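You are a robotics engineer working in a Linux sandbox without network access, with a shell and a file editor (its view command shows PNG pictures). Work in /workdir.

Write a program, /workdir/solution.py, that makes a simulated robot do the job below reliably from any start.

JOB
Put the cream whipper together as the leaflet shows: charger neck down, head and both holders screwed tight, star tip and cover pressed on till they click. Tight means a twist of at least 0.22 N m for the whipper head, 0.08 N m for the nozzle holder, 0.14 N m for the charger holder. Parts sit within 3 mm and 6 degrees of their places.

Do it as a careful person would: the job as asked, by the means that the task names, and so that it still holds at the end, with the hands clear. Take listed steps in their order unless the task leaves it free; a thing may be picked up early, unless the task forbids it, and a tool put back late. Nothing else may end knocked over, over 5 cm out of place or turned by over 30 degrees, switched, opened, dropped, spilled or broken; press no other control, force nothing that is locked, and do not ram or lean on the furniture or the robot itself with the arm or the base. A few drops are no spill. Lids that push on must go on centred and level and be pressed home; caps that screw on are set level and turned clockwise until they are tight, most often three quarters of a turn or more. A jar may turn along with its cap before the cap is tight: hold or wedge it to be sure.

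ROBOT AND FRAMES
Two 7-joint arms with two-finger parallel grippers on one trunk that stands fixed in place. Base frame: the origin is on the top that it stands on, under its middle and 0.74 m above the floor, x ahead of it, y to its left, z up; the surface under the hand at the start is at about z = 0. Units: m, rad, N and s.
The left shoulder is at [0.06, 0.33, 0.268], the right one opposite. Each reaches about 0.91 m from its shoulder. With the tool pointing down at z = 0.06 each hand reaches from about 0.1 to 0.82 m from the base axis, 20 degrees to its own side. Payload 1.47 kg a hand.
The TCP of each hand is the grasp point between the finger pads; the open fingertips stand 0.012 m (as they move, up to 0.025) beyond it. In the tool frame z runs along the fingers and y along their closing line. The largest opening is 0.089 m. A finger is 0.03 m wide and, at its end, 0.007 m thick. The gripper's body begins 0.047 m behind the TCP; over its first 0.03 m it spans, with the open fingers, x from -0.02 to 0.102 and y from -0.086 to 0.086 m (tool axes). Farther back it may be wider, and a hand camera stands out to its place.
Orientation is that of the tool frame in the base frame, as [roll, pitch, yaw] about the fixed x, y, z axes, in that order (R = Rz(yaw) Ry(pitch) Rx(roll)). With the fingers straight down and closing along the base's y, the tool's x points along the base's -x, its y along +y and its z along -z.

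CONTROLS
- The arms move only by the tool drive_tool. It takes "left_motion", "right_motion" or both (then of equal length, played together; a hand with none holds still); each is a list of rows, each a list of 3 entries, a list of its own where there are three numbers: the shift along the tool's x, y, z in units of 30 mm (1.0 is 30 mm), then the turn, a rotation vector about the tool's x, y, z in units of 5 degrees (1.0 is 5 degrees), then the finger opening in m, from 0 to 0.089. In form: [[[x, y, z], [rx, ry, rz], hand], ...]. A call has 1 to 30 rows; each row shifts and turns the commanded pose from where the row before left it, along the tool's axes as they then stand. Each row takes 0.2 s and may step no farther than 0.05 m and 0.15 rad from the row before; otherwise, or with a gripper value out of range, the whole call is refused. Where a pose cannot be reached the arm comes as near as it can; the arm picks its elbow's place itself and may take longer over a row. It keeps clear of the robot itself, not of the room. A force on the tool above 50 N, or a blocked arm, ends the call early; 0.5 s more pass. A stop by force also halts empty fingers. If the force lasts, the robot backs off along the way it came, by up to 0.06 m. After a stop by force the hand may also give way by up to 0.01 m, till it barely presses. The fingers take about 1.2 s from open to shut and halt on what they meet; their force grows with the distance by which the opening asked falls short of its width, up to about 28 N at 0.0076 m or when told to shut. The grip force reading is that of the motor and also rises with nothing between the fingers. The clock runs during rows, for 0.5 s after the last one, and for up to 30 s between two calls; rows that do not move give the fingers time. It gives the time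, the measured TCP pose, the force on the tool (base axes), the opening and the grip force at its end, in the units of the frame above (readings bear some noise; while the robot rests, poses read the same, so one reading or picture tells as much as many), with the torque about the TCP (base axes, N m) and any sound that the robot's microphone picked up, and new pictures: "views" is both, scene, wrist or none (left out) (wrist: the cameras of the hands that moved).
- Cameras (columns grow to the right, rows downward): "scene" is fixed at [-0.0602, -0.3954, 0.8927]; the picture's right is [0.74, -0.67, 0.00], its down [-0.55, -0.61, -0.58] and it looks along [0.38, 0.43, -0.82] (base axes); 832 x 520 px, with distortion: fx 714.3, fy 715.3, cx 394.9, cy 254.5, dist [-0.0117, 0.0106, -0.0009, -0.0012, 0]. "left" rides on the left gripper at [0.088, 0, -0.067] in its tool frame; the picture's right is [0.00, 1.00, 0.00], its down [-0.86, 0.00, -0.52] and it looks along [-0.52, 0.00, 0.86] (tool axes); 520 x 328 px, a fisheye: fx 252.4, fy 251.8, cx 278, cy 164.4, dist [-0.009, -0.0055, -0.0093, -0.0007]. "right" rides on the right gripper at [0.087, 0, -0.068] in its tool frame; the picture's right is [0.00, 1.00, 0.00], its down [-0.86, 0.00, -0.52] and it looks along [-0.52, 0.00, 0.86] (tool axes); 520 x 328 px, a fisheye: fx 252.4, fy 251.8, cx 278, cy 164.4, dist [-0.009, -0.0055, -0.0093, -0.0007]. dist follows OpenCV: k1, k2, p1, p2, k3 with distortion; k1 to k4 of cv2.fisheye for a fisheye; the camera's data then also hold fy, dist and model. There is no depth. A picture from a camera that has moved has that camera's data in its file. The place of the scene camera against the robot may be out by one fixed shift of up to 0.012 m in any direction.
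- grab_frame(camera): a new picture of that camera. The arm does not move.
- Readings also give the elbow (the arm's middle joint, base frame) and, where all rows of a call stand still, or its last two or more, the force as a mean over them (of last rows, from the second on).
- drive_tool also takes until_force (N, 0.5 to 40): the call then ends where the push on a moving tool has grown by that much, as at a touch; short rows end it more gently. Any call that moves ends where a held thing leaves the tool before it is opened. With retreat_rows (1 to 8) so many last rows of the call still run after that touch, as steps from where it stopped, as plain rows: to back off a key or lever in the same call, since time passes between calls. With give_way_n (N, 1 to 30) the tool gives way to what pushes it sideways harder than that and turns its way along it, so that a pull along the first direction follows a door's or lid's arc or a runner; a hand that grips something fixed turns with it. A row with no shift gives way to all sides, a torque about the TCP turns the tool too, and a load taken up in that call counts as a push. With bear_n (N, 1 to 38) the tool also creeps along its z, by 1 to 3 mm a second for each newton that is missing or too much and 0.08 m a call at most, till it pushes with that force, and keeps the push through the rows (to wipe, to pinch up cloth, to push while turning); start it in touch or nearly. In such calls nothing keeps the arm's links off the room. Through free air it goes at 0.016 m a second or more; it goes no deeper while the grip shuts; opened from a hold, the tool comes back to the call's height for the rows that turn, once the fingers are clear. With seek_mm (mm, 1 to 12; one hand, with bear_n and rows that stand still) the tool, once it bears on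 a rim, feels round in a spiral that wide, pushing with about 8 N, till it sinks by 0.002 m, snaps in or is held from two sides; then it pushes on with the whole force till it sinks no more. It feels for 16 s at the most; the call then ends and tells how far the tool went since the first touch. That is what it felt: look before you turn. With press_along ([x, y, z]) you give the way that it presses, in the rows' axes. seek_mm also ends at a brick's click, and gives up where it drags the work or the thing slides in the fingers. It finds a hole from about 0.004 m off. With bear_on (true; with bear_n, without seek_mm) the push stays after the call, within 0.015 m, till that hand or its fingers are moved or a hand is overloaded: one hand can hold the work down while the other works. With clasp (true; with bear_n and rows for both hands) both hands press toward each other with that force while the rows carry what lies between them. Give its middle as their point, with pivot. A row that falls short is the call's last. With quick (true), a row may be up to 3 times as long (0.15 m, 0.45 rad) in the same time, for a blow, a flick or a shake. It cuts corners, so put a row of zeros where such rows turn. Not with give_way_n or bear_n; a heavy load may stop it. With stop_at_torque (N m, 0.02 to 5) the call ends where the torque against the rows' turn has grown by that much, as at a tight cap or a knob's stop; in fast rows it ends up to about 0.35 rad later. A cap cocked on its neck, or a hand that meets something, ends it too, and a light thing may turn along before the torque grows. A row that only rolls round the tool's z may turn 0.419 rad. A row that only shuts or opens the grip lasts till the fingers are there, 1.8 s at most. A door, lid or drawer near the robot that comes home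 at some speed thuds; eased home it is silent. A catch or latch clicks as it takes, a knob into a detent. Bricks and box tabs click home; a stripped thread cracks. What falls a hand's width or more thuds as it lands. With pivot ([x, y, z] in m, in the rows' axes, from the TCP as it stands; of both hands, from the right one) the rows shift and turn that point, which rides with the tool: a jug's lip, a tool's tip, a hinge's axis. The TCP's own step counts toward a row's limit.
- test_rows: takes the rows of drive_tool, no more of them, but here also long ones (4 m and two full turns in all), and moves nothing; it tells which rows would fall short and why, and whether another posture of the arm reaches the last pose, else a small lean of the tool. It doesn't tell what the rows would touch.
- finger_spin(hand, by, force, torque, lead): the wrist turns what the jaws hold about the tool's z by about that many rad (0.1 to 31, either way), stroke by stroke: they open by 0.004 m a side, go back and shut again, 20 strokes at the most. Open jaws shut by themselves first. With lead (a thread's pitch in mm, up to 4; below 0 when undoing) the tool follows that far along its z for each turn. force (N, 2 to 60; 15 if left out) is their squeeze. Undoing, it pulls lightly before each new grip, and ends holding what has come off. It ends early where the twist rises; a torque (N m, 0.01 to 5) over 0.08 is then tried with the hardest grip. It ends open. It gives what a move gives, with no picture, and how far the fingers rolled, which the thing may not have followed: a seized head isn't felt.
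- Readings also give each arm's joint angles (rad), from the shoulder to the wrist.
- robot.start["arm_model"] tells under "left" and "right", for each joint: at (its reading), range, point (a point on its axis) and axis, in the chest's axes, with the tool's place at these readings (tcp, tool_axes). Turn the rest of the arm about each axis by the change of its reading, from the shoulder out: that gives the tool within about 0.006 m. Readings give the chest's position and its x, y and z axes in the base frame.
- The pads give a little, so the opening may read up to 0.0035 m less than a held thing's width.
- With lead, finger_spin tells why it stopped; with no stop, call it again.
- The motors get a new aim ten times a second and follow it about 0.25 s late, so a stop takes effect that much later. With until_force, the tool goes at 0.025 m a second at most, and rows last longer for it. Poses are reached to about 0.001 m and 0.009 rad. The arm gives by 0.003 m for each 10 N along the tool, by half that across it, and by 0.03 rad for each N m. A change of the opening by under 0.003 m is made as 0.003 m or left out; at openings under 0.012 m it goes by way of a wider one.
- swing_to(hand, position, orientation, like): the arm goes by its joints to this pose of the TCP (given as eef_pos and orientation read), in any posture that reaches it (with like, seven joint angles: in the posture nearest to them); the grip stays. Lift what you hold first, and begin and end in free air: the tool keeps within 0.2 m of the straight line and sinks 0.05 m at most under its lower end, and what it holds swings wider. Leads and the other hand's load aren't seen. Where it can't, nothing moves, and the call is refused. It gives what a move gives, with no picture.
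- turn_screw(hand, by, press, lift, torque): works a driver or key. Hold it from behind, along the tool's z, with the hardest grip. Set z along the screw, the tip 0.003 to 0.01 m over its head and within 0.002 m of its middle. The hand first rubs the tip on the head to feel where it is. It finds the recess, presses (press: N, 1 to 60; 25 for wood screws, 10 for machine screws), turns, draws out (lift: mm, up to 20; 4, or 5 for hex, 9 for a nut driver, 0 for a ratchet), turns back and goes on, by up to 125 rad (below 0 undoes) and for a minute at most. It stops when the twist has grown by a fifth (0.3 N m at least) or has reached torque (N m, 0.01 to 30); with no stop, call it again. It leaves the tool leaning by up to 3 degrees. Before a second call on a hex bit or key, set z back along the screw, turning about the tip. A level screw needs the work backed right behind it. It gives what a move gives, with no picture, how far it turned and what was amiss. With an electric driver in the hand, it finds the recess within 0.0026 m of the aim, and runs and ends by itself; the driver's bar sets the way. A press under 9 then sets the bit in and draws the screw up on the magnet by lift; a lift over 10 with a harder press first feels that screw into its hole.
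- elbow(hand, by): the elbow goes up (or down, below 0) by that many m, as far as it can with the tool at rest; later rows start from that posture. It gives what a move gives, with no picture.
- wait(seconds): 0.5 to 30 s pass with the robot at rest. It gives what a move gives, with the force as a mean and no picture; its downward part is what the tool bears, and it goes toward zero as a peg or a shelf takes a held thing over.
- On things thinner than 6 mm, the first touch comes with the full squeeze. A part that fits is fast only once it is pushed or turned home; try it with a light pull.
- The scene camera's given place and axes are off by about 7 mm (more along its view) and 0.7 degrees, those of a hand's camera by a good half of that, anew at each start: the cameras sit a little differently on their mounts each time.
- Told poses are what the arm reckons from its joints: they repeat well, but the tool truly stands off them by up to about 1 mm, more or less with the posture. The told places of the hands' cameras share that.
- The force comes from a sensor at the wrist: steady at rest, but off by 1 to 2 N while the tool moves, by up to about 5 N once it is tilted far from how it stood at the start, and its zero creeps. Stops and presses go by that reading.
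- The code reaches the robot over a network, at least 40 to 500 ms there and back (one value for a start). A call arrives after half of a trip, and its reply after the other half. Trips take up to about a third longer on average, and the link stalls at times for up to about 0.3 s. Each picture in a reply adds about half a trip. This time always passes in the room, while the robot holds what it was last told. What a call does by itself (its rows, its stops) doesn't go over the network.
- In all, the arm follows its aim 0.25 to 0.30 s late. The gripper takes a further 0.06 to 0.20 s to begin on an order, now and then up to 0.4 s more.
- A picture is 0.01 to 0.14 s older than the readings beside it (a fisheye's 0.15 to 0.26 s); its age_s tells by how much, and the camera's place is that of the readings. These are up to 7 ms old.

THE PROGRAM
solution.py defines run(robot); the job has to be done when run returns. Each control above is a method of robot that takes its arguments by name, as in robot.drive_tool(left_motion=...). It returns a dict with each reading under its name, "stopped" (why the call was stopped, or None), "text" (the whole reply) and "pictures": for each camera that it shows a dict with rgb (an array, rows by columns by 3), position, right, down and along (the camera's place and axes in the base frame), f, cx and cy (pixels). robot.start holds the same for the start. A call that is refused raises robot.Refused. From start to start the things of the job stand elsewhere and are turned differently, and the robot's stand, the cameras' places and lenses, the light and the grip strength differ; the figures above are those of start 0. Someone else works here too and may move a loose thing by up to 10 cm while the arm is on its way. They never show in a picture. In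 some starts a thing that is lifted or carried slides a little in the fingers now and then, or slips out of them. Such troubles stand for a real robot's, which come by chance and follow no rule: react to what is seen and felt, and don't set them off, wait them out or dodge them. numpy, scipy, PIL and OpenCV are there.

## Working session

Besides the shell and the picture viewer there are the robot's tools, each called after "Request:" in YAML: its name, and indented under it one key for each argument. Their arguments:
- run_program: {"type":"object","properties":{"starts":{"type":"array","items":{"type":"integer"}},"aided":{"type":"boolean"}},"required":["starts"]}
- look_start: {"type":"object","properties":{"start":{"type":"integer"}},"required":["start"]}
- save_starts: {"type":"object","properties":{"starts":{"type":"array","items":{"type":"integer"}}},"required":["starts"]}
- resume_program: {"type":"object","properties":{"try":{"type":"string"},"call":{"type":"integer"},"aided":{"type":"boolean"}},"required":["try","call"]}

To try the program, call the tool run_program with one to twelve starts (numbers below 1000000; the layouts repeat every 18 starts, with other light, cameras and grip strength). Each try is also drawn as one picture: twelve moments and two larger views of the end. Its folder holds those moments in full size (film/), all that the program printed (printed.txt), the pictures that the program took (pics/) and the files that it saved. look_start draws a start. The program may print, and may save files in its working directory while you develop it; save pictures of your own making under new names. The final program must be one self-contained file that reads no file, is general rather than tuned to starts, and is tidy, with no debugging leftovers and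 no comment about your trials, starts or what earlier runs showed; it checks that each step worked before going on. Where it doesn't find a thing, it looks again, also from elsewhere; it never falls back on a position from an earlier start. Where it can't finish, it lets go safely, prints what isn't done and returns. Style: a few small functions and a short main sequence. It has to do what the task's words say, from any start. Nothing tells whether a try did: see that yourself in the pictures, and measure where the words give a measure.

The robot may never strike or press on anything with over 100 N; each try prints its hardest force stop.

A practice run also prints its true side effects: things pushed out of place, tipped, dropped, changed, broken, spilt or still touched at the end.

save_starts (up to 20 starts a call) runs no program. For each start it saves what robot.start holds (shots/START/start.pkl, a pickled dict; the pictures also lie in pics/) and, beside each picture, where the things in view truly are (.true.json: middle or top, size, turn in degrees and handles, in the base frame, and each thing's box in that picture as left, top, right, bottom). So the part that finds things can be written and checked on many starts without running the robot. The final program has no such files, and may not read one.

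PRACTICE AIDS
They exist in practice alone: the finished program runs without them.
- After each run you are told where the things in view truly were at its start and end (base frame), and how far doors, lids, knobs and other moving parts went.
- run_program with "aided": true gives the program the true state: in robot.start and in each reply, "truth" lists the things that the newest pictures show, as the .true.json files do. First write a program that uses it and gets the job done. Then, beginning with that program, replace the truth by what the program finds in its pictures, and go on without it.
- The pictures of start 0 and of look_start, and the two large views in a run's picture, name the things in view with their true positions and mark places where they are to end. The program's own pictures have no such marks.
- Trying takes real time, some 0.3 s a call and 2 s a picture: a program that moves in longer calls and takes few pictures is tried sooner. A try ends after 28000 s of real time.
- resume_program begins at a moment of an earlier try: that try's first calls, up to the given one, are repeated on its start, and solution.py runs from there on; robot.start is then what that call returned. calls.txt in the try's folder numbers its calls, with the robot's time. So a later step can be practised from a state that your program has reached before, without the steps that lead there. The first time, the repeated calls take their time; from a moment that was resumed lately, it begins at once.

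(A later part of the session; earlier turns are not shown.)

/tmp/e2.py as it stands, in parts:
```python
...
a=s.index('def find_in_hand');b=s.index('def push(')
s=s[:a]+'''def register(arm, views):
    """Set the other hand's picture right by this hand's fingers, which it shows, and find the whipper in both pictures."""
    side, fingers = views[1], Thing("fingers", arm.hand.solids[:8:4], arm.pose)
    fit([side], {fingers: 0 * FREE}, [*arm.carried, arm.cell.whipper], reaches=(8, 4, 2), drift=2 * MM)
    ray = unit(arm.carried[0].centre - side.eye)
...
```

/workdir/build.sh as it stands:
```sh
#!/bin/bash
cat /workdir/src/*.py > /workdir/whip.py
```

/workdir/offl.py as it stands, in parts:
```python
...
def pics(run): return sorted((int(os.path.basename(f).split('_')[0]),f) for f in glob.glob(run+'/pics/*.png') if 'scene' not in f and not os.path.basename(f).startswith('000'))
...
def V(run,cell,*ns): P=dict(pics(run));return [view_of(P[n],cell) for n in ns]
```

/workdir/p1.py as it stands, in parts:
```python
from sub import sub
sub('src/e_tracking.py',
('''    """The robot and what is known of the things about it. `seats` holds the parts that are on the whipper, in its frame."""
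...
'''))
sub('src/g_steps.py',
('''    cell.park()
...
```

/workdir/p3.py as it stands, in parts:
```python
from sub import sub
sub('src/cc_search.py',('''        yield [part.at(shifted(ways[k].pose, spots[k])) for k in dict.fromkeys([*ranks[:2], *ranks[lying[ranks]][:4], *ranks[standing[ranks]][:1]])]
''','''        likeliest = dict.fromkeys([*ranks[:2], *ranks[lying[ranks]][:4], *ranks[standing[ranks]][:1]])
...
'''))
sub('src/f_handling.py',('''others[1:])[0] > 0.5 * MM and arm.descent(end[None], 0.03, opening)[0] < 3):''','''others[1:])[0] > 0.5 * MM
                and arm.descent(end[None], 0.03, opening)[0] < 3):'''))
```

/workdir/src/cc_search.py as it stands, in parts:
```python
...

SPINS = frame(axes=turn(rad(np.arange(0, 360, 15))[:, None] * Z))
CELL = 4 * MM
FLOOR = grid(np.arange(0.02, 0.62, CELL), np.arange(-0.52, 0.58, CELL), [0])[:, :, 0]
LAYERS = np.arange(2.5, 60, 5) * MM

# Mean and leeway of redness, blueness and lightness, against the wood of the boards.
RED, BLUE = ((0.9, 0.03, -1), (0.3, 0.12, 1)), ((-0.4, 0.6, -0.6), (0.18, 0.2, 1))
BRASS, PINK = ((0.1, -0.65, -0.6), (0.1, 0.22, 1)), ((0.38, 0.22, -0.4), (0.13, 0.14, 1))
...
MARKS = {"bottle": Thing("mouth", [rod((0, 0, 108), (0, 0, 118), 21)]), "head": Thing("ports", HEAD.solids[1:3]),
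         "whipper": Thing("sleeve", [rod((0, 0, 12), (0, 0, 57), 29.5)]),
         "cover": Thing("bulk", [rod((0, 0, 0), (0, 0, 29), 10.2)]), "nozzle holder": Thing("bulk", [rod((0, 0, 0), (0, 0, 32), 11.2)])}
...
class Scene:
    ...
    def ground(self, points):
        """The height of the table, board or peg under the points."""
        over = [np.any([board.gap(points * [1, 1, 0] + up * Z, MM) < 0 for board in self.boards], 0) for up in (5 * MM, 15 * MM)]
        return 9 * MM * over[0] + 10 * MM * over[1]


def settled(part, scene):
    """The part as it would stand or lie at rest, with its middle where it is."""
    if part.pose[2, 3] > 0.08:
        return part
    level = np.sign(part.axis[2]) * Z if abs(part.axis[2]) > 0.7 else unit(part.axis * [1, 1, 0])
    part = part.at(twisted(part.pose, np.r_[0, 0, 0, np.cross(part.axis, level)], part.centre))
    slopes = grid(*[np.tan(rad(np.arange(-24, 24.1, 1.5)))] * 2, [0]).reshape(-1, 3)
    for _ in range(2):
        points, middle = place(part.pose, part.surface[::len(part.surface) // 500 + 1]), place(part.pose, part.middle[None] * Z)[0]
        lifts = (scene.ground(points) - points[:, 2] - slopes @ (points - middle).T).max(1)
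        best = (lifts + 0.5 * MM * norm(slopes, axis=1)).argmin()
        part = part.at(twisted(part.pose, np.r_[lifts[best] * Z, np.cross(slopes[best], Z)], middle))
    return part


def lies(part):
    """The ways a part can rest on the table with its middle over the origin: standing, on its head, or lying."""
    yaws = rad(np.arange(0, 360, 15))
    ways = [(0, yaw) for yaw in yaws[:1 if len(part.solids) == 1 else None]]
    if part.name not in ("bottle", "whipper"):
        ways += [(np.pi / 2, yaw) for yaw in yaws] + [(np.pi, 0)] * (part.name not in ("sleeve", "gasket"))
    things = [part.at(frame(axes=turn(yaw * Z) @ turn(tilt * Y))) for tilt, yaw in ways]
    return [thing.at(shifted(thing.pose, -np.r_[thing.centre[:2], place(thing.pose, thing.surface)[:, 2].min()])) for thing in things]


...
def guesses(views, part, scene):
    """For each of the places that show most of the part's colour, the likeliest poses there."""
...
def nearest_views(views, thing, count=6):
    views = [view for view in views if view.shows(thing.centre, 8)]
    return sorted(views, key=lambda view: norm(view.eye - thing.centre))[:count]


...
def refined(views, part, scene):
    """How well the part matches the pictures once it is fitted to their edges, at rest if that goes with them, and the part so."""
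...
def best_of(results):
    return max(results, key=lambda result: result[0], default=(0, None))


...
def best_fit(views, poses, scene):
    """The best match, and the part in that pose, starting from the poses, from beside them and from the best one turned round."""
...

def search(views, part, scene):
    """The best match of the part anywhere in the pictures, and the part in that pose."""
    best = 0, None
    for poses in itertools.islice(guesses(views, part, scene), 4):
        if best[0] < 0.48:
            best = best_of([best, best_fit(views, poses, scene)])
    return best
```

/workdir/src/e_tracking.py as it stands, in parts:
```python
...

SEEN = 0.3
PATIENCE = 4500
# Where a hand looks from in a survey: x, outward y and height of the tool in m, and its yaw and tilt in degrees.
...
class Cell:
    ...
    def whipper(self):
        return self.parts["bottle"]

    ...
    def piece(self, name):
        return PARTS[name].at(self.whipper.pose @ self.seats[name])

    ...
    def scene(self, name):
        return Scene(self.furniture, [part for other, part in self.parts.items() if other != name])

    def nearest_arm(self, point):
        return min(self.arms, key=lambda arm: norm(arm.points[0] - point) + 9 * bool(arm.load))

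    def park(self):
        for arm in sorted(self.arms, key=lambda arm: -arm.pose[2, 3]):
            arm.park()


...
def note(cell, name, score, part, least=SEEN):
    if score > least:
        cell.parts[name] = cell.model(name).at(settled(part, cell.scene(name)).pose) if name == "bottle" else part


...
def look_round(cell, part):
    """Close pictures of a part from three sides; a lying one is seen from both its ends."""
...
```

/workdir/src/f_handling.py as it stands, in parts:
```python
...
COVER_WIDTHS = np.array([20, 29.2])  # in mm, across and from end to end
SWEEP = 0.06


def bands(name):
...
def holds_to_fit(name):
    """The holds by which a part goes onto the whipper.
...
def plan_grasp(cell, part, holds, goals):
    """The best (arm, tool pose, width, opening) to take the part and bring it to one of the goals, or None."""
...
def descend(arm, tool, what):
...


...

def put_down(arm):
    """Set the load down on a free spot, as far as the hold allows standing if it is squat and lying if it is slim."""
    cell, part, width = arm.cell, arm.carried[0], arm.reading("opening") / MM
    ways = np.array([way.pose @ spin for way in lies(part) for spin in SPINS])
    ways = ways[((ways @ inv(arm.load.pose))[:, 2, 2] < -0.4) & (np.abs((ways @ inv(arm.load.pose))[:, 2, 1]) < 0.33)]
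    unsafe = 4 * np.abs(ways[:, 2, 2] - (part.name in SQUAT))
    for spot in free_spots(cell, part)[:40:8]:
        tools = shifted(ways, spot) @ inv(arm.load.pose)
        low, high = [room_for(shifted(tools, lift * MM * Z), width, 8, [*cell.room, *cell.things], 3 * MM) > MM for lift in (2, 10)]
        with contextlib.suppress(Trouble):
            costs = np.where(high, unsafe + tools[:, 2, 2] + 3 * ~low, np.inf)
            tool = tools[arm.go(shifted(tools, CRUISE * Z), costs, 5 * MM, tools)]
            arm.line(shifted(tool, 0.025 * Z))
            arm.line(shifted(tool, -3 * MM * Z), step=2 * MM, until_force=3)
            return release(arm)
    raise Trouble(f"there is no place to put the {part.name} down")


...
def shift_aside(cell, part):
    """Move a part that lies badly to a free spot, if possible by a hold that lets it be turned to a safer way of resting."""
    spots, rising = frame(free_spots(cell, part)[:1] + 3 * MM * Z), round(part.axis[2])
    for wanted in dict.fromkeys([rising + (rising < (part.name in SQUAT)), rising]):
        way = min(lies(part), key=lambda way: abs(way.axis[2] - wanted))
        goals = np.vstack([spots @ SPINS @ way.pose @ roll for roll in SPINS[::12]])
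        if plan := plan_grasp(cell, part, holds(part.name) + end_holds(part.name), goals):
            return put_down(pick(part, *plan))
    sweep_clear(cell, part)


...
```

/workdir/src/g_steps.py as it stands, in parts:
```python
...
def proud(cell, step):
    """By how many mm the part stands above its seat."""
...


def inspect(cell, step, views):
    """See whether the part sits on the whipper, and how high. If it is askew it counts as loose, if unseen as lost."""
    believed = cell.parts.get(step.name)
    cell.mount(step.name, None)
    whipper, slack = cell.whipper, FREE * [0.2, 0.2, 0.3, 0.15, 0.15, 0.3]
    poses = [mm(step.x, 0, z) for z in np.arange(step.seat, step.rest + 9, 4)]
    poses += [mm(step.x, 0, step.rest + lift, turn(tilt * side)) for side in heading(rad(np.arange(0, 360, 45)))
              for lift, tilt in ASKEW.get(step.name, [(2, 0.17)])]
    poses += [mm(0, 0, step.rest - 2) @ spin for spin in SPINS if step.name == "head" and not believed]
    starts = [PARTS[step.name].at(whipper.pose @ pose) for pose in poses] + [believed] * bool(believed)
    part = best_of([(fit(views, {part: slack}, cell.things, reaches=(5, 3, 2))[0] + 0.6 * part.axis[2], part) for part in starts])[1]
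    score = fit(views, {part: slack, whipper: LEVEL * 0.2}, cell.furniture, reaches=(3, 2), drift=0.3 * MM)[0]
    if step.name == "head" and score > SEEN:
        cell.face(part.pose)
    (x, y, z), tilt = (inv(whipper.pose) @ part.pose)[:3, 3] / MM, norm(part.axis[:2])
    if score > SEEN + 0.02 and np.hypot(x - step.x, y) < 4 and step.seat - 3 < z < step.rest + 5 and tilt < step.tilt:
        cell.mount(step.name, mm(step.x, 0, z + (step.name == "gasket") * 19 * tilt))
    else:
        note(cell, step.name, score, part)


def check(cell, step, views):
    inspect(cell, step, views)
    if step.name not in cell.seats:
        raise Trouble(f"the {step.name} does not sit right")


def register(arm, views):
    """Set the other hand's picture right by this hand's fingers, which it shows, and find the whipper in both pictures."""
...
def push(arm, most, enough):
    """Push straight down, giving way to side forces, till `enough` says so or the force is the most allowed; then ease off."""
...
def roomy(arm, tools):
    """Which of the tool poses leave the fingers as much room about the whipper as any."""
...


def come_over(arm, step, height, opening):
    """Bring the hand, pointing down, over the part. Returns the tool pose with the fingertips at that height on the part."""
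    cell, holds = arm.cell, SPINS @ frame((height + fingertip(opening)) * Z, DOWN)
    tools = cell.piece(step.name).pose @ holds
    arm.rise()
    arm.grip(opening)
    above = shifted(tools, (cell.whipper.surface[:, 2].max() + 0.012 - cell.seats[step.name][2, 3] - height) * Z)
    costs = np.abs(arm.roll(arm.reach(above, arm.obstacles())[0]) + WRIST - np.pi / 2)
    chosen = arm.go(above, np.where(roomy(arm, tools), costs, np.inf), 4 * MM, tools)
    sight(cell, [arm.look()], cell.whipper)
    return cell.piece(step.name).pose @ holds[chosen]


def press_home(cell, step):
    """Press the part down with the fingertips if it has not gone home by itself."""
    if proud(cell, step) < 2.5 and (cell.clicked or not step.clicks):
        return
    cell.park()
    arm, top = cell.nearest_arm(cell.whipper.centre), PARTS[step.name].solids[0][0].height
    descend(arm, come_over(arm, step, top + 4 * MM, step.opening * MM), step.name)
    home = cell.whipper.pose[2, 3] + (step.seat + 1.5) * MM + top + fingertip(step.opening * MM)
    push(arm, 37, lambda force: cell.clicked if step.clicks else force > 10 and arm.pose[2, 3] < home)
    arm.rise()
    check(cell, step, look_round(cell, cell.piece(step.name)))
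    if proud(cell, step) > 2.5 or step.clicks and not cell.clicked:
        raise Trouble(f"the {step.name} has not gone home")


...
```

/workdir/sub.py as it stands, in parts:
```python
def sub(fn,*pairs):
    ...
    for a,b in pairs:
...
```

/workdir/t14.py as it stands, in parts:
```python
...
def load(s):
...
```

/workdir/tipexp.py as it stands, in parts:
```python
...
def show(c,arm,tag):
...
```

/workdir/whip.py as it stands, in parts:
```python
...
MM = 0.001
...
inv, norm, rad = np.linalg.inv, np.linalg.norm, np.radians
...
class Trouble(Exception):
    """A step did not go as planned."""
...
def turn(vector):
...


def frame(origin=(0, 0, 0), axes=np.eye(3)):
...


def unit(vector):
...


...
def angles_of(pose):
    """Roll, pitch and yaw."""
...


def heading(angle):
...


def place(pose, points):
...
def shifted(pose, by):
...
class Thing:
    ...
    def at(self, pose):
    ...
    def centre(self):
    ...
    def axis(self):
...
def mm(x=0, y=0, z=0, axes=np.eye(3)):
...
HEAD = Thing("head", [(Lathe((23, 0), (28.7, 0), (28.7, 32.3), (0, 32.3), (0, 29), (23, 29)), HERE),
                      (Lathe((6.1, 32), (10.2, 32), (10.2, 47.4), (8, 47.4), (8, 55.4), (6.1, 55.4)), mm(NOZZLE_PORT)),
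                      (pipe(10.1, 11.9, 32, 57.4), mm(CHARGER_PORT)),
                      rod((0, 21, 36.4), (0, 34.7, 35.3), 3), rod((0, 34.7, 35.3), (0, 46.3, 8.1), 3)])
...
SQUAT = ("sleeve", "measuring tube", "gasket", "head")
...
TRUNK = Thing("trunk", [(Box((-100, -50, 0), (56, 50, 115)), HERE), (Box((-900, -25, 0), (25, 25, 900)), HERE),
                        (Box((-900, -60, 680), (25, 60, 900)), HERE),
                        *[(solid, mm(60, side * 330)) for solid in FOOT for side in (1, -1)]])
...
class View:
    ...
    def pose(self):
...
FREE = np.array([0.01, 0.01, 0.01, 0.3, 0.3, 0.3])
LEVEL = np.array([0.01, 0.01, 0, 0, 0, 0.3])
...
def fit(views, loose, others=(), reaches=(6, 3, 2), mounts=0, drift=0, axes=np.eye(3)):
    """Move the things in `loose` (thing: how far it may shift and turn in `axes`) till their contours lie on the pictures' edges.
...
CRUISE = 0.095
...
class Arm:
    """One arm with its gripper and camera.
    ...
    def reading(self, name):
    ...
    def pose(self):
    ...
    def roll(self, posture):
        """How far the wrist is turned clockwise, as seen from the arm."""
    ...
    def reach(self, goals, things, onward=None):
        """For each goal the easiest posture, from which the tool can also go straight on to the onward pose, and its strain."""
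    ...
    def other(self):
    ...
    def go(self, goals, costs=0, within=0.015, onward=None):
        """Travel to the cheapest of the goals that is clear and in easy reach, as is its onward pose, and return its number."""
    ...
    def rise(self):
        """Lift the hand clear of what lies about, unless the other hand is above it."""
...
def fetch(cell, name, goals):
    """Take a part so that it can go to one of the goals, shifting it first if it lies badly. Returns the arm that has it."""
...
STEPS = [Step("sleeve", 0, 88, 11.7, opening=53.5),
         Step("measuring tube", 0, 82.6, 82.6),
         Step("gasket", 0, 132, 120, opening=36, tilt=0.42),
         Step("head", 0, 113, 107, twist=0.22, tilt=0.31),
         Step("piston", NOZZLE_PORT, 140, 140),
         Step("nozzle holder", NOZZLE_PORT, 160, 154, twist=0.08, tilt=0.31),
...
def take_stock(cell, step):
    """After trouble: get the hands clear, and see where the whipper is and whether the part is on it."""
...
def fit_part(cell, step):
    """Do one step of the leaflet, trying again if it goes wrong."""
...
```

```bash
cd /workdir; cat > p4.py <<'E'
from sub import sub
sub('src/cc_search.py',
('''    if part.pose[2, 3] > 0.08:
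        return part
''','''    if part.pose[2, 3] > 0.08 or part.name == "head" and -0.9 < part.axis[2] < -0.4:
        return part
'''),
('''def lies(part):
''','''def grounded(part, axes):
    """The part with these axes, just touching the table, and its middle over the origin."""
    part = part.at(frame(axes=axes))
    return part.at(shifted(part.pose, -np.r_[part.centre[:2], place(part.pose, part.surface)[:, 2].min()]))


def lies(part):
'''),
('''    things = [part.at(frame(axes=turn(yaw * Z) @ turn(tilt * Y))) for tilt, yaw in ways]
    return [thing.at(shifted(thing.pose, -np.r_[thing.centre[:2], place(thing.pose, thing.surface)[:, 2].min()])) for thing in things]
''','''    return [grounded(part, turn(yaw * Z) @ turn(tilt * Y)) for tilt, yaw in ways]
'''),
('''def search(views, part, scene):
    """The best match of the part anywhere in the pictures, and the part in that pose."""
    best = 0, None
    for poses in itertools.islice(guesses(views, part, scene), 4):
        if best[0] < 0.48:
            best = best_of([best, best_fit(views, poses, scene)])
    return best
''','''def tumbled(views, head, scene):
    """The best match of a head that has fallen over, with its ports about where this one has them, and the head in that pose."""
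    def ports(part):
        return place(part.pose, MARKS["head"].middle[None])[0] * [1, 1, 0]

    def fitted(way):
        part = way.at(shifted(way.pose, ports(head) - ports(way) + scene.ground(ports(head)[None]) * Z))
        return fit(nearest_views(views, head, 4), {part: FREE}, scene.boards + scene.others, reaches=(10, 6, 3))[0], part

    ways = [grounded(head, spin[:3, :3] @ turn(tilt * X) @ turn(roll * Z)) for spin in SPINS for tilt, roll in TUMBLES]
    return refined(views, best_of(map(fitted, ways))[1], scene) if nearest_views(views, head) else (0, None)


def search(views, part, scene):
    """The best match of the part anywhere in the pictures, and the part in that pose."""
    best, places = (0, None), list(itertools.islice(guesses(views, part, scene), 4))
    for poses in places:
        if best[0] < 0.48:
            best = best_of([best, best_fit(views, poses, scene)])
    for poses in places[:2]:
        if part.name == "head" and best[0] < SEEN:
            best = best_of([best, tumbled(views, poses[0], scene)])
    return best
'''),
('''SPINS = frame(''','''SEEN = 0.3
SPINS = frame('''),
('''LAYERS = np.arange(2.5, 60, 5) * MM
''','''LAYERS = np.arange(2.5, 60, 5) * MM
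# Tilt and roll of a head that rests on its ports and its rim or lever, or on its side and its lever.
TUMBLES = [(2.24, 0), (-2.48, 0), (np.pi / 2, 2.24), (np.pi / 2, -2.24)]
'''))
sub('src/e_tracking.py',('SEEN = 0.3\n',''))
sub('src/f_handling.py',
('''def put_down(arm):
''','''def drops(part):
    """The ways a part can be let go on the table. The head rights itself from a lean, which helps to turn it over."""
    return lies(part) + [grounded(part, turn(tilt * X) @ roll[:3, :3]) for tilt in (HEAD_LEAN, np.pi / 2) for roll in SPINS[::3]
                         if part.name == "head"]


def put_down(arm):
'''),
('''for way in lies(part) for spin in SPINS])''','''for way in drops(part) for spin in SPINS])'''),
('''SWEEP = 0.06
''','''SWEEP = 0.06
HEAD_LEAN = 0.6
'''),
('''    for wanted in dict.fromkeys([rising + (rising < (part.name in SQUAT)), rising]):
        way = min(lies(part), key=lambda way: abs(way.axis[2] - wanted))
        goals = np.vstack([spots @ SPINS @ way.pose @ roll for roll in SPINS[::12]])
''','''    fallen = part.name == "head" and rising < 1
    for wanted in dict.fromkeys([np.cos(HEAD_LEAN)] * fallen + [rising + (rising < (part.name in SQUAT)), rising]):
        way = min(drops(part), key=lambda way: abs(way.axis[2] - wanted))
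        goals = np.vstack([spots @ SPINS @ way.pose @ roll for roll in SPINS[::6 if fallen else 12]])
'''))
sub('src/g_steps.py',
('''    """See whether the part sits on the whipper, and how high. If it is askew it counts as loose, if unseen as lost."""''',
 '''    """See whether the part sits on the whipper, and how high; returns it as seen. Askew it counts as loose, unseen as lost."""'''),
('''        note(cell, step.name, score, part)


def check(cell, step, views):
    inspect(cell, step, views)
    if step.name not in cell.seats:
        raise Trouble(f"the {step.name} does not sit right")
''','''        note(cell, step.name, score, part)
    return part


def check(cell, step, views):
    part = inspect(cell, step, views)
    if step.name not in cell.seats:
        raise Trouble(f"the {step.name} does not sit right")
    return part
'''),
('''def come_over(arm, step, height, opening):
    """Bring the hand, pointing down, over the part. Returns the tool pose with the fingertips at that height on the part."""
''','''def come_over(arm, step, height, opening, along=0 * Z):
    """Bring the hand, pointing down, over the part, with its closing line along the given direction if there is one.

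    Returns the tool pose with the fingertips at that height on the part.
    """
'''),
('''    chosen = arm.go(above, np.where(roomy(arm, tools), costs''','''    costs += 30 * norm(np.cross(tools[:, :3, 1], along), axis=1)
    chosen = arm.go(above, np.where(roomy(arm, tools), costs'''),
('''def press_home(cell, step):
''','''def unhook(cell, step, gasket):
    """Nudge a gasket that hangs askew from its low side, so that its high side slips off the tube's rim."""
    cell.park()
    arm, uphill = cell.nearest_arm(cell.whipper.centre), -unit(gasket.axis * [1, 1, 0])
    tool = come_over(arm, step, (2 - proud(cell, step)) * MM, 0.054, uphill)
    descend(arm, tool, step.name)
    arm.line(shifted(tool, 7.5 * MM * uphill), step=MM, until_force=3)
    arm.line(tool)
    arm.rise()


def press_home(cell, step):
'''),
('''    check(cell, step, look_round(cell, cell.piece(step.name)))
    if proud(cell, step) > 2.5 or step.clicks and not cell.clicked:
''','''    part = check(cell, step, look_round(cell, cell.piece(step.name)))
    if proud(cell, step) > 2.5 or step.clicks and not cell.clicked:
        if step.name == "gasket" and part.axis[2] < np.cos(0.15):
            unhook(cell, step, part)
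'''))
E
python p4.py; ./build.sh; cat > t63.py <<'E'
import sys;sys.path.insert(0,'/workdir')
from offl import *
import time
run='runs/094_start3027';c=pickle.load(open('c3027.pkl','rb'));t=time.time()
if sys.argv[1]=='s':
    true=c.parts.pop('head');sc=c.scene('head')
    for lo,hi in [(390,440),(444,495)]:
        vs=V(run,c,*[n for n,f in pics(run) if lo<n<hi])
        s,p=search(vs,HEAD,sc);print(s,p.centre*1e3,p.axis*100,time.time()-t,flush=True)
    s,p=best_fit(vs,[p],sc);print(s,p.centre*1e3,p.axis*100,time.time()-t,flush=True)
else:
    part=c.parts['head'];print(plan_grasp(c,part,holds_to_fit('head'),c.whipper.pose@mm(0,0,113)@SPINS),time.time()-t,flush=True)
    def pick(part,arm,tool,w,o):
        print(arm.side,w,o,'tool z',tool[:3,2]*100,'x',tool[:3,0]*100,tool[:3,3]*1e3,time.time()-t,flush=True)
        hold=inv(part.pose)@tool;arm.load=c.parts.pop('head').at(inv(hold))
        po=arm.reach(shifted(tool,CRUISE*Z)[None],[*c.room,*c.things],tool[None])[0][0];T=shifted(tool,CRUISE*Z)
        for a,p,T,o in((arm,po,T,0.056),(arm.other,arm.other.reach(arm.other.home[None],[TRUNK])[0][0],arm.other.home,0.089)):
            c.state.update({a.side+'_joint angles':p,a.side+'_eef_pos':T[:3,3],a.side+'_orientation':angles_of(T),a.side+'_opening':o})
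        return arm
    W.pick=pick;W.Arm.swing=lambda a,w:True
    def line(arm,goal,**k): print('line tool z',goal[:3,2]*100,'x',goal[:3,0]*100,'head axis',(goal@arm.load.pose)[:3,2]*100,(goal@arm.load.pose)[:3,3]*1e3)
    W.Arm.line=line;W.release=lambda a:print('released',time.time()-t)
    shift_aside(c,part)
E
(timeout 240 python t63.py s > o1.txt 2>&1 &); timeout 200 python t63.py p; cat o1.txt
```

```text
None 0.034386396408081055
right 57.4 73.4 tool z [-39.9  -4.7 -91.6] x [ 91.4 -10.2 -39.3] [318.5 -42.7  42.9] 3.801321506500244
line tool z [  6.7 -25.  -96.6] x [ 25.  -93.3  25.9] head axis [ 25.9 -96.6   0. ] [318.1 -19.8  53.7]
line tool z [  6.7 -25.  -96.6] x [ 25.  -93.3  25.9] head axis [ 25.9 -96.6   0. ] [318.1 -19.8  25.7]
released 4.508334159851074
```

```bash
cd /workdir; cat > t64.py <<'E'
import sys;sys.path.insert(0,'/workdir')
from offl import *
import time
def trial(x,y,yaw,tilt,roll):
    c=pickle.load(open('c3027.pkl','rb'));t=time.time();out=[f'{x,y,yaw,round(tilt,1),roll}']
    part=grounded(HEAD,turn(rad(yaw)*Z)@turn(tilt*X)@turn(roll*Z));part=c.parts['head']=part.at(shifted(part.pose,np.array([x,y,0])*MM+c.scene('head').ground(np.array([[x,y,0]])*MM)*Z))
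    def pick(part,arm,tool,w,o):
        out.append(f"{arm.side} w{w:.0f} lean{np.degrees(np.arccos(-tool[2,2])):.0f}")
        hold=inv(part.pose)@tool;arm.load=c.parts.pop('head').at(inv(hold))
        po=arm.reach(shifted(tool,CRUISE*Z)[None],[*c.room,*c.things],tool[None])[0][0];T=shifted(tool,CRUISE*Z)
        for a,p,T,o in((arm,po,T,0.056),(arm.other,arm.other.reach(arm.other.home[None],[TRUNK])[0][0],arm.other.home,0.089)):
            c.state.update({a.side+'_joint angles':p,a.side+'_eef_pos':T[:3,3],a.side+'_orientation':angles_of(T),a.side+'_opening':o})
        return arm
    W.pick=pick;W.Arm.swing=lambda a,w:True;W.sweep_clear=lambda *a:out.append('SWEEP')
    def line(arm,goal,**k):
        if k: out.append(f"-> lean{np.degrees(np.arccos(-goal[2,2])):.0f} head tilt {np.degrees(np.arccos((goal@arm.load.pose)[2,2].clip(-1,1))):.0f} at {(goal@arm.load.pose)[:2,3]*1e3}")
    W.Arm.line=line;W.release=lambda a:None
    try: shift_aside(c,part)
    except Trouble as e: out.append(str(e))
    print(*out,f'{time.time()-t:.0f}s',flush=True)
for a in [(318,-35,15,np.pi/2,2.24),(318,-35,15,np.pi/2,-2.24),(290,60,120,np.pi/2,2.24),(290,60,200,np.pi/2,-2.24),(290,60,300,np.pi/2,2.24),(280,100,0,2.24,0),(280,100,180,2.24,0),(280,100,90,-2.48,0),(280,100,90,np.pi,0)]: trial(*a)
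E
timeout 120 python t64.py; cat o1.txt
```

```text
(318, -35, 15, 1.6, 2.24) left w57 lean16 -> lean42 head tilt 34 at [328.1 -34.5] 4s
(318, -35, 15, 1.6, -2.24) right w57 lean7 -> lean57 head tilt 34 at [341.9 -34.5] 5s
(290, 60, 120, 1.6, 2.24) right w57 lean16 -> lean41 head tilt 34 at [296.9 115.5] 4s
(290, 60, 200, 1.6, -2.24) left w57 lean7 -> lean61 head tilt 34 at [290.  129.3] 4s
(290, 60, 300, 1.6, 2.24) left w57 lean7 -> lean61 head tilt 34 at [290.  129.3] 4s
(280, 100, 0, 2.2, 0) left w57 lean23 -> lean21 head tilt 90 at [300.2 121.9] 1s
(280, 100, 180, 2.2, 0) right w57 lean23 -> lean15 head tilt 90 at [277.   74.7] 1s
(280, 100, 90, -2.5, 0) right w57 lean37 -> lean15 head tilt 90 at [277.   74.7] 3s
(280, 100, 90, 3.1, 0) left w57 lean30 -> lean61 head tilt 90 at [295.  127.8] 25s
0.3434076825870639 [312.9 -39.7  20.2] [ 78.3 -12.1 -61. ] 21.39193844795227
0.15137062445180588 [322.9 -34.2  28.1] [ -4.4 -11.9 -99.2] 53.34296131134033
0.15501535716882234 [322.3 -34.   28.4] [ -3.6 -12.3 -99.2] 55.168285608291626
```

```bash
cd /workdir; cat > p5.py <<'E'
from sub import sub
sub('src/cc_search.py',
('''    if part.pose[2, 3] > 0.08 or part.name == "head" and -0.9 < part.axis[2] < -0.4:
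        return part
''','''    if part.pose[2, 3] > 0.08:
        return part
    if part.name == "head" and -0.9 < part.axis[2] < -0.4:
        points = place(part.pose, part.surface)
        return part.at(shifted(part.pose, (scene.ground(points) - points[:, 2]).max() * Z))
'''),
('''    def fitted(way):
        part = way.at(shifted(way.pose, ports(head) - ports(way) + scene.ground(ports(head)[None]) * Z))
        return fit(nearest_views(views, head, 4), {part: FREE}, scene.boards + scene.others, reaches=(10, 6, 3))[0], part

    ways = [grounded(head, spin[:3, :3] @ turn(tilt * X) @ turn(roll * Z)) for spin in SPINS for tilt, roll in TUMBLES]
    return refined(views, best_of(map(fitted, ways))[1], scene) if nearest_views(views, head) else (0, None)
''','''    def fitted(part, aside):
        part = part.at(shifted(part.pose, aside))
        return fit(views, {part: LEVEL + 0.05 * FREE}, scene.boards + scene.others, reaches=(9, 5, 3))[0], part

    if not (views := nearest_views(views, head)):
        return 0, None
    ways = [grounded(head, spin[:3, :3] @ turn(tilt * X) @ turn(roll * Z)) for spin in SPINS for tilt, roll in TUMBLES]
    results = [fitted(way, ports(head) - ports(way) + scene.ground(ports(head)[None]) * Z) for way in ways]
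    for count in (6, 2):
        likeliest = sorted(results, key=lambda result: -result[0])[:count]
        results += [fitted(part, 9 * MM * side) for _, part in likeliest for side in heading(rad(np.arange(0, 360, 60)))]
    return refined(views, best_of(results)[1], scene)
'''))
E
python p5.py; ./build.sh; cat > t65.py <<'E'
import sys;sys.path.insert(0,'/workdir')
from offl import *
import time
from multiprocessing import Pool
run='runs/094_start3027'
def one(a):
    lo,hi=a;c=pickle.load(open('c3027.pkl','rb'));t=time.time()
    true=c.parts.pop('head');sc=c.scene('head');vs=V(run,c,*[n for n,f in pics(run) if lo<n<hi])
    g=[(place(p[0].pose,MARKS['head'].middle[None])[0]-place(true.pose,MARKS['head'].middle[None])[0])[:2]*1e3 for p in itertools.islice(guesses(vs,HEAD,sc),2)]
    s,p=search(vs,HEAD,sc);s2,p2=best_fit(vs,[true],sc)
    return f"{a} anchors {g} found {s:.2f} {p.centre*1e3} {p.axis*100} | from truth {s2:.2f} {p2.centre*1e3} {time.time()-t:.0f}s"
with Pool(2) as P:
    for r in P.imap(one,[(390,440),(444,495),(500,550),(554,607)]): print(r,flush=True)
E
timeout 200 python t65.py
```

```text
(390, 440) anchors [array([-4. , 12.7]), array([20.4, 16.5])] found 0.34 [323.2 -45.6  34.8] [ 77.9 -11.5 -61.7] | from truth 0.39 [322.6 -46.9  33.9] 37s
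(444, 495) anchors [array([17.1, 15.8]), array([20.1, 14. ])] found 0.35 [312.2 -41.4  21.3] [ 78.8 -11.9 -60.4] | from truth 0.44 [322.6 -47.   34.4] 38s
(500, 550) anchors [array([-4. , 12.7]), array([20.4, 16.5])] found 0.42 [322.3 -46.8  34.2] [ 78.1 -10.6 -61.6] | from truth 0.42 [322.3 -46.3  33.4] 37s
(554, 607) anchors [array([-4. , 12.7]), array([21.8, 16.5])] found 0.42 [322.4 -46.8  34.1] [ 78.  -11.1 -61.6] | from truth 0.42 [322.4 -46.8  34.1] 37s
```

```bash
cd /workdir; grep -E "^(273|334) " runs/094_start3029/calls.txt runs/094_start3027/calls.txt; cat > res.py <<'E'
import os
for k in('OMP_NUM_THREADS','OPENBLAS_NUM_THREADS','MKL_NUM_THREADS'): os.environ[k]='1'
import sys,pickle,time;sys.path.insert(0,'/workdir')
import whip as W
from whip import *
np.set_printoptions(precision=1,suppress=True,linewidth=200)
def run(robot):
    t0=time.time();head=robot.start['time']>500
    c=pickle.load(open('/workdir/c3027.pkl' if head else '/workdir/c3029.pkl','rb'));c.robot=robot;c.state=robot.start;c.doubts=[]
    for a in c.arms: a.opening=0.089 if a.reading('opening')>0.08 else float(a.reading('opening'))
    def spy(name,show):
        o=getattr(W,name)
        def f(*a,**k):
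            if time.time()-t0>600: print('CAP');raise SystemExit
            r=o(*a,**k);print(f"{c.state['time']:.0f}s w{time.time()-t0:.0f} {name} {show(r,*a)}",flush=True);return r
        setattr(W,name,f)
    spy('note',lambda r,cell,name,s,p,*a:(name,round(s,2),p and p.centre*1e3,p and p.axis*100) if name in('head','bottle') else name)
    spy('inspect',lambda p,*a:(p.name,p.centre*1e3,p.axis*100));spy('unhook',lambda *a:'');spy('pick',lambda *a:'');spy('put_down',lambda *a:'')
    try:
        if head:
            c.park();fetch(c,'head',c.whipper.pose@mm(0,0,113)@SPINS);print('fetched')
        else:
            step=STEPS[2];part=check(c,step,look_round(c,c.piece('gasket')));W.unhook(c,step,part);take_stock(c,step);fit_part(c,step);print('gasket home')
    except Trouble as e: print('TROUBLE',e)
E
printf "import sys; sys.path.insert(0,'/workdir')\nimport res\ndef run(robot): res.run(robot)\n" > solution.py; python -c "import solution"; cp whip.py whip_v5.py
```

```text
runs/094_start3029/calls.txt:273 420.5 s wait
runs/094_start3029/calls.txt:334 512.7 s swing_to
runs/094_start3027/calls.txt:273 454.5 s drive_tool
runs/094_start3027/calls.txt:334 554.4 s wait
```

Request:
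resume_program:
  try: "094_start3029"
  call: 273
  aided: false

```text
start 3029: the program ran to its end; ended at 890 s after 325 calls; force stops 0; side effects: none; picture: runs/096_start3029/film.png
truly, at the start (base frame, m): whipper bottle middle [0.266, -0.05, 0.059], turned -65.0 degrees; grip sleeve middle [0.168, 0.101, 0.028], turned 5.0 degrees; measuring tube middle [0.501, 0.26, 0.019], turned -67.0 degrees; gasket middle [0.37, 0.23, 0.022], turned 90.0 degrees; valve piston middle [0.457, -0.178, 0.019], turned 95.0 degrees; cream charger middle [0.411, -0.198, 0.042], turned -22.0 degrees; whipper head middle [0.271, 0.238, 0.038], turned 177.0 degrees; nozzle holder middle [0.195, -0.293, 0.021], turned -23.0 degrees; charger holder middle [0.264, -0.278, 0.024], turned -113.0 degrees; star tip middle [0.228, -0.159, 0.017], turned -147.0 degrees; tip cover middle [0.177, -0.221, 0.019], turned 49.0 degrees; leaflet middle [0.58, -0.02, 0.133], turned -90.0 degrees; drying board middle [0.315, 0.18, 0.012], turned -90.0 degrees; drying board middle [0.297, -0.221, 0.019], turned -89.0 degrees
truly, at the end (base frame, m): whipper bottle middle [0.265, -0.05, 0.059], turned -65.0 degrees; grip sleeve middle [0.266, -0.05, 0.034], turned 4.0 degrees; measuring tube middle [0.265, -0.05, 0.108], turned -155.0 degrees; gasket middle [0.264, -0.051, 0.128], turned 61.0 degrees; valve piston middle [0.457, -0.178, 0.019], turned 95.0 degrees; cream charger middle [0.411, -0.198, 0.042], turned -22.0 degrees; whipper head middle [0.271, 0.238, 0.038], turned 177.0 degrees; nozzle holder middle [0.195, -0.293, 0.021], turned -23.0 degrees; charger holder middle [0.264, -0.278, 0.024], turned -113.0 degrees; star tip middle [0.228,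 -0.159, 0.017], turned -147.0 degrees; tip cover middle [0.177, -0.221, 0.019], turned 49.0 degrees; drying board middle [0.297, -0.221, 0.019], turned -89.0 degrees; leaflet middle [0.58, -0.02, 0.133], turned -90.0 degrees; drying board middle [0.315, 0.18, 0.012], turned -90.0 degrees
432s w15 inspect ('gasket', array([264.2, -50.6, 129. ]), array([-28.9,  -8.3,  95.4]))
451s w36 unhook 
473s w62 note ('bottle', np.float64(0.44), array([265.7, -50.1,  69.4]), array([ -0.5,  -0.1, 100. ]))
473s w63 inspect ('gasket', array([265.7, -49.6, 129.5]), array([-29. ,  -9. ,  95.3]))
523s w140 inspect ('gasket', array([264.2, -50.4, 128.7]), array([-27.9,  -7.8,  95.7]))
542s w163 unhook 
Trouble with the gasket: the gasket has not gone home.
564s w189 note ('bottle', np.float64(0.44), array([265.7, -50.3,  69.2]), array([ -0.4,  -0.5, 100. ]))
564s w190 inspect ('gasket', array([265.7, -50.3, 129. ]), array([-28.1,  -9.1,  95.5]))
616s w265 inspect ('gasket', array([264.1, -50.2, 128.7]), array([-27.9,  -7.3,  95.7]))
636s w288 unhook 
Trouble with the gasket: the gasket has not gone home.
658s w315 note ('bottle', np.float64(0.45), array([265.8, -50. ,  69.2]), array([ -0.7,  -0. , 100. ]))
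658s w316 inspect ('gasket', array([265.1, -49.8, 129. ]), array([-28.4,  -7.6,  95.6]))
710s w401 inspect ('gasket', array([264.1, -50.3, 128.8]), array([-28.4,  -7.5,  95.6]))
729s w424 unhook 
Trouble with the gasket: the gasket has not gone home.
750s w451 note ('bottle', np.float64(0.46), array([265.9, -49.9,  69.2]), array([ -0.7,  -0.2, 100. ]))
750s w451 inspect ('gasket', array([265.1, -49.6, 128.9]), array([-28.4,  -7.4,  95.6]))
800s w529 inspect ('gasket', array([264.1, -50.1, 128.7]), array([-28. ,  -7.2,  95.7]))
818s w551 unhook 
Trouble with the gasket: the gasket has not gone home.
840s w578 note ('bottle', np.float64(0.45), array([265.7, -50.1,  69.2]), array([ -0.6,  -0.2, 100. ]))
840s w579 inspect ('gasket', array([265. , -49.8, 128.8]), array([-28.5,  -7.6,  95.6]))
CAP
```

```bash
cd /workdir; cat > p6.py <<'E'
from sub import sub
sub('src/g_steps.py',
('''    """Nudge a gasket that hangs askew from its low side, so that its high side slips off the tube's rim."""
''','''    """Nudge a gasket that hangs askew off the tube's rim, and press its high side down to the rim with one finger."""
'''),
('''    arm.line(tool)
    arm.rise()
''','''    arm.line(tool)
    arm.line(shifted(tool, 0.018 * Z))
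    arm.line(shifted(tool, 0.018 * Z - 0.013 * uphill))
    push(arm, 30, lambda force: arm.pose[2, 3] < tool[2, 3] + 8 * MM)
    arm.rise()
'''))
s=open('res.py').read()
s=s.replace("W.unhook(c,step,part);take_stock(c,step);fit_part(c,step);print('gasket home')","""
            od=W.Arm.drive
            def d(a,*x,**k): r=od(a,*x,**k);print('  ',a.pose[:3,3]*1e3,a.reading('ft_force'),r and r[:30]);return r
            W.Arm.drive=d;W.unhook(c,step,part);W.Arm.drive=od
            W.check(c,step,look_round(c,c.piece('gasket')));press_home(c,step);print('gasket home')""")
open('res.py','w').write(s)
E
python p6.py; ./build.sh; python -c "import solution"
```

```text
(no output)
```

Request:
resume_program:
  try: "094_start3029"
  call: 273
  aided: false

```text
start 3029: the program ran to its end; ended at 518 s after 78 calls; force stops 0; side effects: none; picture: runs/097_start3029/film.png
truly, at the start (base frame, m): whipper bottle middle [0.266, -0.05, 0.059], turned -65.0 degrees; grip sleeve middle [0.168, 0.101, 0.028], turned 5.0 degrees; measuring tube middle [0.501, 0.26, 0.019], turned -67.0 degrees; gasket middle [0.37, 0.23, 0.022], turned 90.0 degrees; valve piston middle [0.457, -0.178, 0.019], turned 95.0 degrees; cream charger middle [0.411, -0.198, 0.042], turned -22.0 degrees; whipper head middle [0.271, 0.238, 0.038], turned 177.0 degrees; nozzle holder middle [0.195, -0.293, 0.021], turned -23.0 degrees; charger holder middle [0.264, -0.278, 0.024], turned -113.0 degrees; star tip middle [0.228, -0.159, 0.017], turned -147.0 degrees; tip cover middle [0.177, -0.221, 0.019], turned 49.0 degrees; leaflet middle [0.58, -0.02, 0.133], turned -90.0 degrees; drying board middle [0.315, 0.18, 0.012], turned -90.0 degrees; drying board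 middle [0.297, -0.221, 0.019], turned -89.0 degrees
truly, at the end (base frame, m): whipper bottle middle [0.265, -0.05, 0.059], turned -65.0 degrees; grip sleeve middle [0.266, -0.05, 0.034], turned 4.0 degrees; measuring tube middle [0.265, -0.051, 0.108], turned -155.0 degrees; gasket middle [0.264, -0.05, 0.125], turned 61.0 degrees; valve piston middle [0.457, -0.178, 0.019], turned 95.0 degrees; cream charger middle [0.411, -0.198, 0.042], turned -22.0 degrees; whipper head middle [0.271, 0.238, 0.038], turned 177.0 degrees; nozzle holder middle [0.195, -0.293, 0.021], turned -23.0 degrees; charger holder middle [0.264, -0.278, 0.024], turned -113.0 degrees; star tip middle [0.228, -0.159, 0.017], turned -147.0 degrees; tip cover middle [0.177, -0.221, 0.019], turned 49.0 degrees; drying board middle [0.297, -0.221, 0.019], turned -89.0 degrees; leaflet middle [0.58, -0.02, 0.133], turned -90.0 degrees; drying board middle [0.315, 0.18, 0.012], turned -90.0 degrees
432s w14 inspect ('gasket', array([264.3, -50.7, 129. ]), array([-29.2,  -8.3,  95.3]))
   [ 220.  -520.5  350.4] [-0.1 -0.2 -0.7] None
   [266.  -51.7 144.7] [-0.2 -0.1 -0.4] None
   [273.9 -49.5 144.1] [-1.3 -0.4  0.2] None
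   [266.7 -51.7 142.9] [-0.3 -0.3  0.1] None
   [266.4 -51.2 162.5] [-0.6 -0.5 -0.2] None
   [254.1 -54.7 161.9] [-0.1 -0.8 -0.8] None
   [254.5 -55.2 160.2] [ 0.1 -0.2 -0.1] None
   [254.5 -55.1 159.4] [ 0.  -0.4  0.2] None
   [254.9 -54.7 159. ] [-0.3 -1.1  3. ] None
   [254.9 -54.6 158.1] [ 0.3 -0.3  3.5] None
   [255.  -54.5 157.3] [ 0.3 -1.   4.2] None
   [255.3 -54.1 155.3] [ 0.4 -0.6  4.5] None
   [255.5 -54.1 154. ] [1.3 0.  4.4] None
   [255.2 -54.3 152.8] [1.3 0.2 4.3] None
   [255.6 -54.1 151.1] [ 0.4 -0.3  4. ] None
   [255.4 -54.3 151.2] [0.4 0.1 2.7] None
   [255.4 -54.3 151.2] [ 0.  -0.1  2.8] None
   [254.6 -54.9 151.5] [0. 0. 1.] None
   [254.4 -55.1 181.9] [ 0.1 -0.2 -0.5] None
463s w66 unhook 
478s w83 inspect ('gasket', array([264.4, -50.5, 126. ]), array([-4. , -2.1, 99.9]))
518s w142 inspect ('gasket', array([264.6, -50. , 125.1]), array([-11.5,  -3. ,  99.3]))
TROUBLE the gasket has not gone home
```

```bash
cd /workdir; cat > p7.py <<'E'
from sub import sub
sub('src/g_steps.py',
('''and press its high side down to the rim with one finger."""''','''and press its high side home with one finger."""'''),
('''    arm.line(shifted(tool, 0.018 * Z - 0.013 * uphill))
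    push(arm, 30, lambda force: arm.pose[2, 3] < tool[2, 3] + 8 * MM)
''','''    arm.line(shifted(tool, 0.018 * Z - 10.7 * MM * uphill))
    push(arm, 25, lambda force: force > 10 and arm.pose[2, 3] < tool[2, 3] + 4 * MM)
'''),('part.axis[2] < np.cos(0.15)','part.axis[2] < np.cos(0.06)'))
E
python p7.py; ./build.sh; python -c "import solution"
```

```text
(no output)
```

Request:
resume_program:
  try: "094_start3029"
  call: 273
  aided: false

```text
start 3029: the program ran to its end; ended at 532 s after 93 calls; force stops 0; side effects: none; picture: runs/098_start3029/film.png
truly, at the start (base frame, m): whipper bottle middle [0.266, -0.05, 0.059], turned -65.0 degrees; grip sleeve middle [0.168, 0.101, 0.028], turned 5.0 degrees; measuring tube middle [0.501, 0.26, 0.019], turned -67.0 degrees; gasket middle [0.37, 0.23, 0.022], turned 90.0 degrees; valve piston middle [0.457, -0.178, 0.019], turned 95.0 degrees; cream charger middle [0.411, -0.198, 0.042], turned -22.0 degrees; whipper head middle [0.271, 0.238, 0.038], turned 177.0 degrees; nozzle holder middle [0.195, -0.293, 0.021], turned -23.0 degrees; charger holder middle [0.264, -0.278, 0.024], turned -113.0 degrees; star tip middle [0.228, -0.159, 0.017], turned -147.0 degrees; tip cover middle [0.177, -0.221, 0.019], turned 49.0 degrees; leaflet middle [0.58, -0.02, 0.133], turned -90.0 degrees; drying board middle [0.315, 0.18, 0.012], turned -90.0 degrees; drying board middle [0.297, -0.221, 0.019], turned -89.0 degrees
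truly, at the end (base frame, m): whipper bottle middle [0.266, -0.05, 0.059], turned -67.0 degrees; grip sleeve middle [0.266, -0.051, 0.034], turned 2.0 degrees; measuring tube middle [0.266, -0.05, 0.108], turned -157.0 degrees; gasket middle [0.266, -0.05, 0.123], turned 59.0 degrees; valve piston middle [0.457, -0.178, 0.019], turned 95.0 degrees; cream charger middle [0.411, -0.198, 0.042], turned -22.0 degrees; whipper head middle [0.271, 0.238, 0.038], turned 177.0 degrees; nozzle holder middle [0.195, -0.293, 0.021], turned -23.0 degrees; charger holder middle [0.264, -0.278, 0.024], turned -113.0 degrees; star tip middle [0.228, -0.159, 0.017], turned -147.0 degrees; tip cover middle [0.177, -0.221, 0.019], turned 49.0 degrees; drying board middle [0.297, -0.221, 0.019], turned -89.0 degrees; leaflet middle [0.58, -0.02, 0.133], turned -90.0 degrees; drying board middle [0.315, 0.18, 0.012], turned -90.0 degrees
432s w14 inspect ('gasket', array([264.3, -50.7, 129. ]), array([-28.9,  -8.2,  95.4]))
   [ 220.  -520.4  350.1] [-0.1  0.  -0.4] None
   [266.2 -51.5 144.2] [-0.3 -0.5 -0.3] None
   [274.4 -49.6 144.5] [-1.6 -0.9  0.6] None
   [266.6 -52.2 144.1] [-0.6 -0.5  0. ] None
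   [265.9 -51.4 161.8] [-0.4 -0.6 -0.3] None
   [256.8 -54.9 161.8] [-0.2  0.  -0.5] None
   [256.9 -55.  160.6] [-0.2 -0.7 -0.7] None
   [257.  -54.9 159.2] [-0.2 -1.   0.9] None
   [257.2 -54.8 158.7] [-0.5  0.   2.7] None
   [257.6 -54.3 157.5] [ 0.  -1.   3.3] None
   [257.5 -54.3 156.8] [ 0.2 -0.9  3.9] None
   [257.8 -54.  154.9] [ 0.5 -0.8  3.9] None
   [257.6 -54.1 154.5] [ 1.3 -0.2  4.2] None
   [257.4 -54.3 152.2] [1.2 0.3 3.9] None
   [257.5 -53.9 150.7] [1.1 0.1 3.9] None
   [257.5 -54.  149.4] [ 0.6 -0.3  3.9] None
   [257.8 -53.7 147.7] [ 0.6 -0.6  3.2] None
   [258.5 -53.8 146.1] [-0.3  0.7  3.9] None
   [258.5 -53.7 145.7] [ 1.1 -1.2  5.8] None
   [259.2 -53.5 145.3] [ 1.6 -0.7  7.3] None
   [259.6 -53.4 144.9] [ 2.3 -0.6  8.7] None
   [260.7 -53.2 144.2] [ 3.4 -0.8  9.4] None
   [261.5 -52.9 143.3] [ 4.5 -0.8 10.5] None
   [260.8 -53.3 143.9] [2.3 0.7 8.1] None
   [260.1 -53.4 144.7] [1.3 0.2 6.4] None
   [260.1 -53.6 145. ] [0.  1.6 4.3] None
   [259.6 -53.6 145.2] [0.  0.5 3.6] None
   [259.7 -54.4 145.8] [-0.8  1.1  2.5] None
   [258.8 -54.  146.2] [-0.7  0.7  2.1] None
   [259.  -55.2 146.6] [-0.4  0.9  1.5] None
   [258.6 -55.  175. ] [-0.3 -0.4 -0.2] None
472s w94 unhook 
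487s w110 inspect ('gasket', array([266.1, -49.8, 124.2]), array([ 7.8,  1.4, 99.7]))
532s w183 inspect ('gasket', array([266.2, -49.1, 122.7]), array([  0.2,   0.4, 100. ]))
gasket home
```

```bash
cd /workdir; cp whip.py solution.py; cp whip.py whip_v5.py; python -c "import solution"; awk 'length>140' solution.py; for d in runs/094_*; do echo $d $(stat -c %y $(ls -tr $d/pics/*.png | head -1) | cut -c12-19) $(stat -c %y $d/film.png | cut -c12-19); done
```

```text
runs/094_start3019 00:00:00 00:00:00
runs/094_start3022 00:00:00 00:00:00
runs/094_start3025 00:00:00 00:00:00
runs/094_start3026 00:00:00 00:00:00
runs/094_start3027 00:00:00 00:00:00
runs/094_start3028 00:00:00 00:00:00
runs/094_start3029 00:00:00 00:00:00
runs/094_start3030 00:00:00 00:00:00
runs/094_start3031 00:00:00 00:00:00
runs/094_start3032 00:00:00 00:00:00
runs/094_start3033 00:00:00 00:00:00
runs/094_start3034 00:00:00 00:00:00
```

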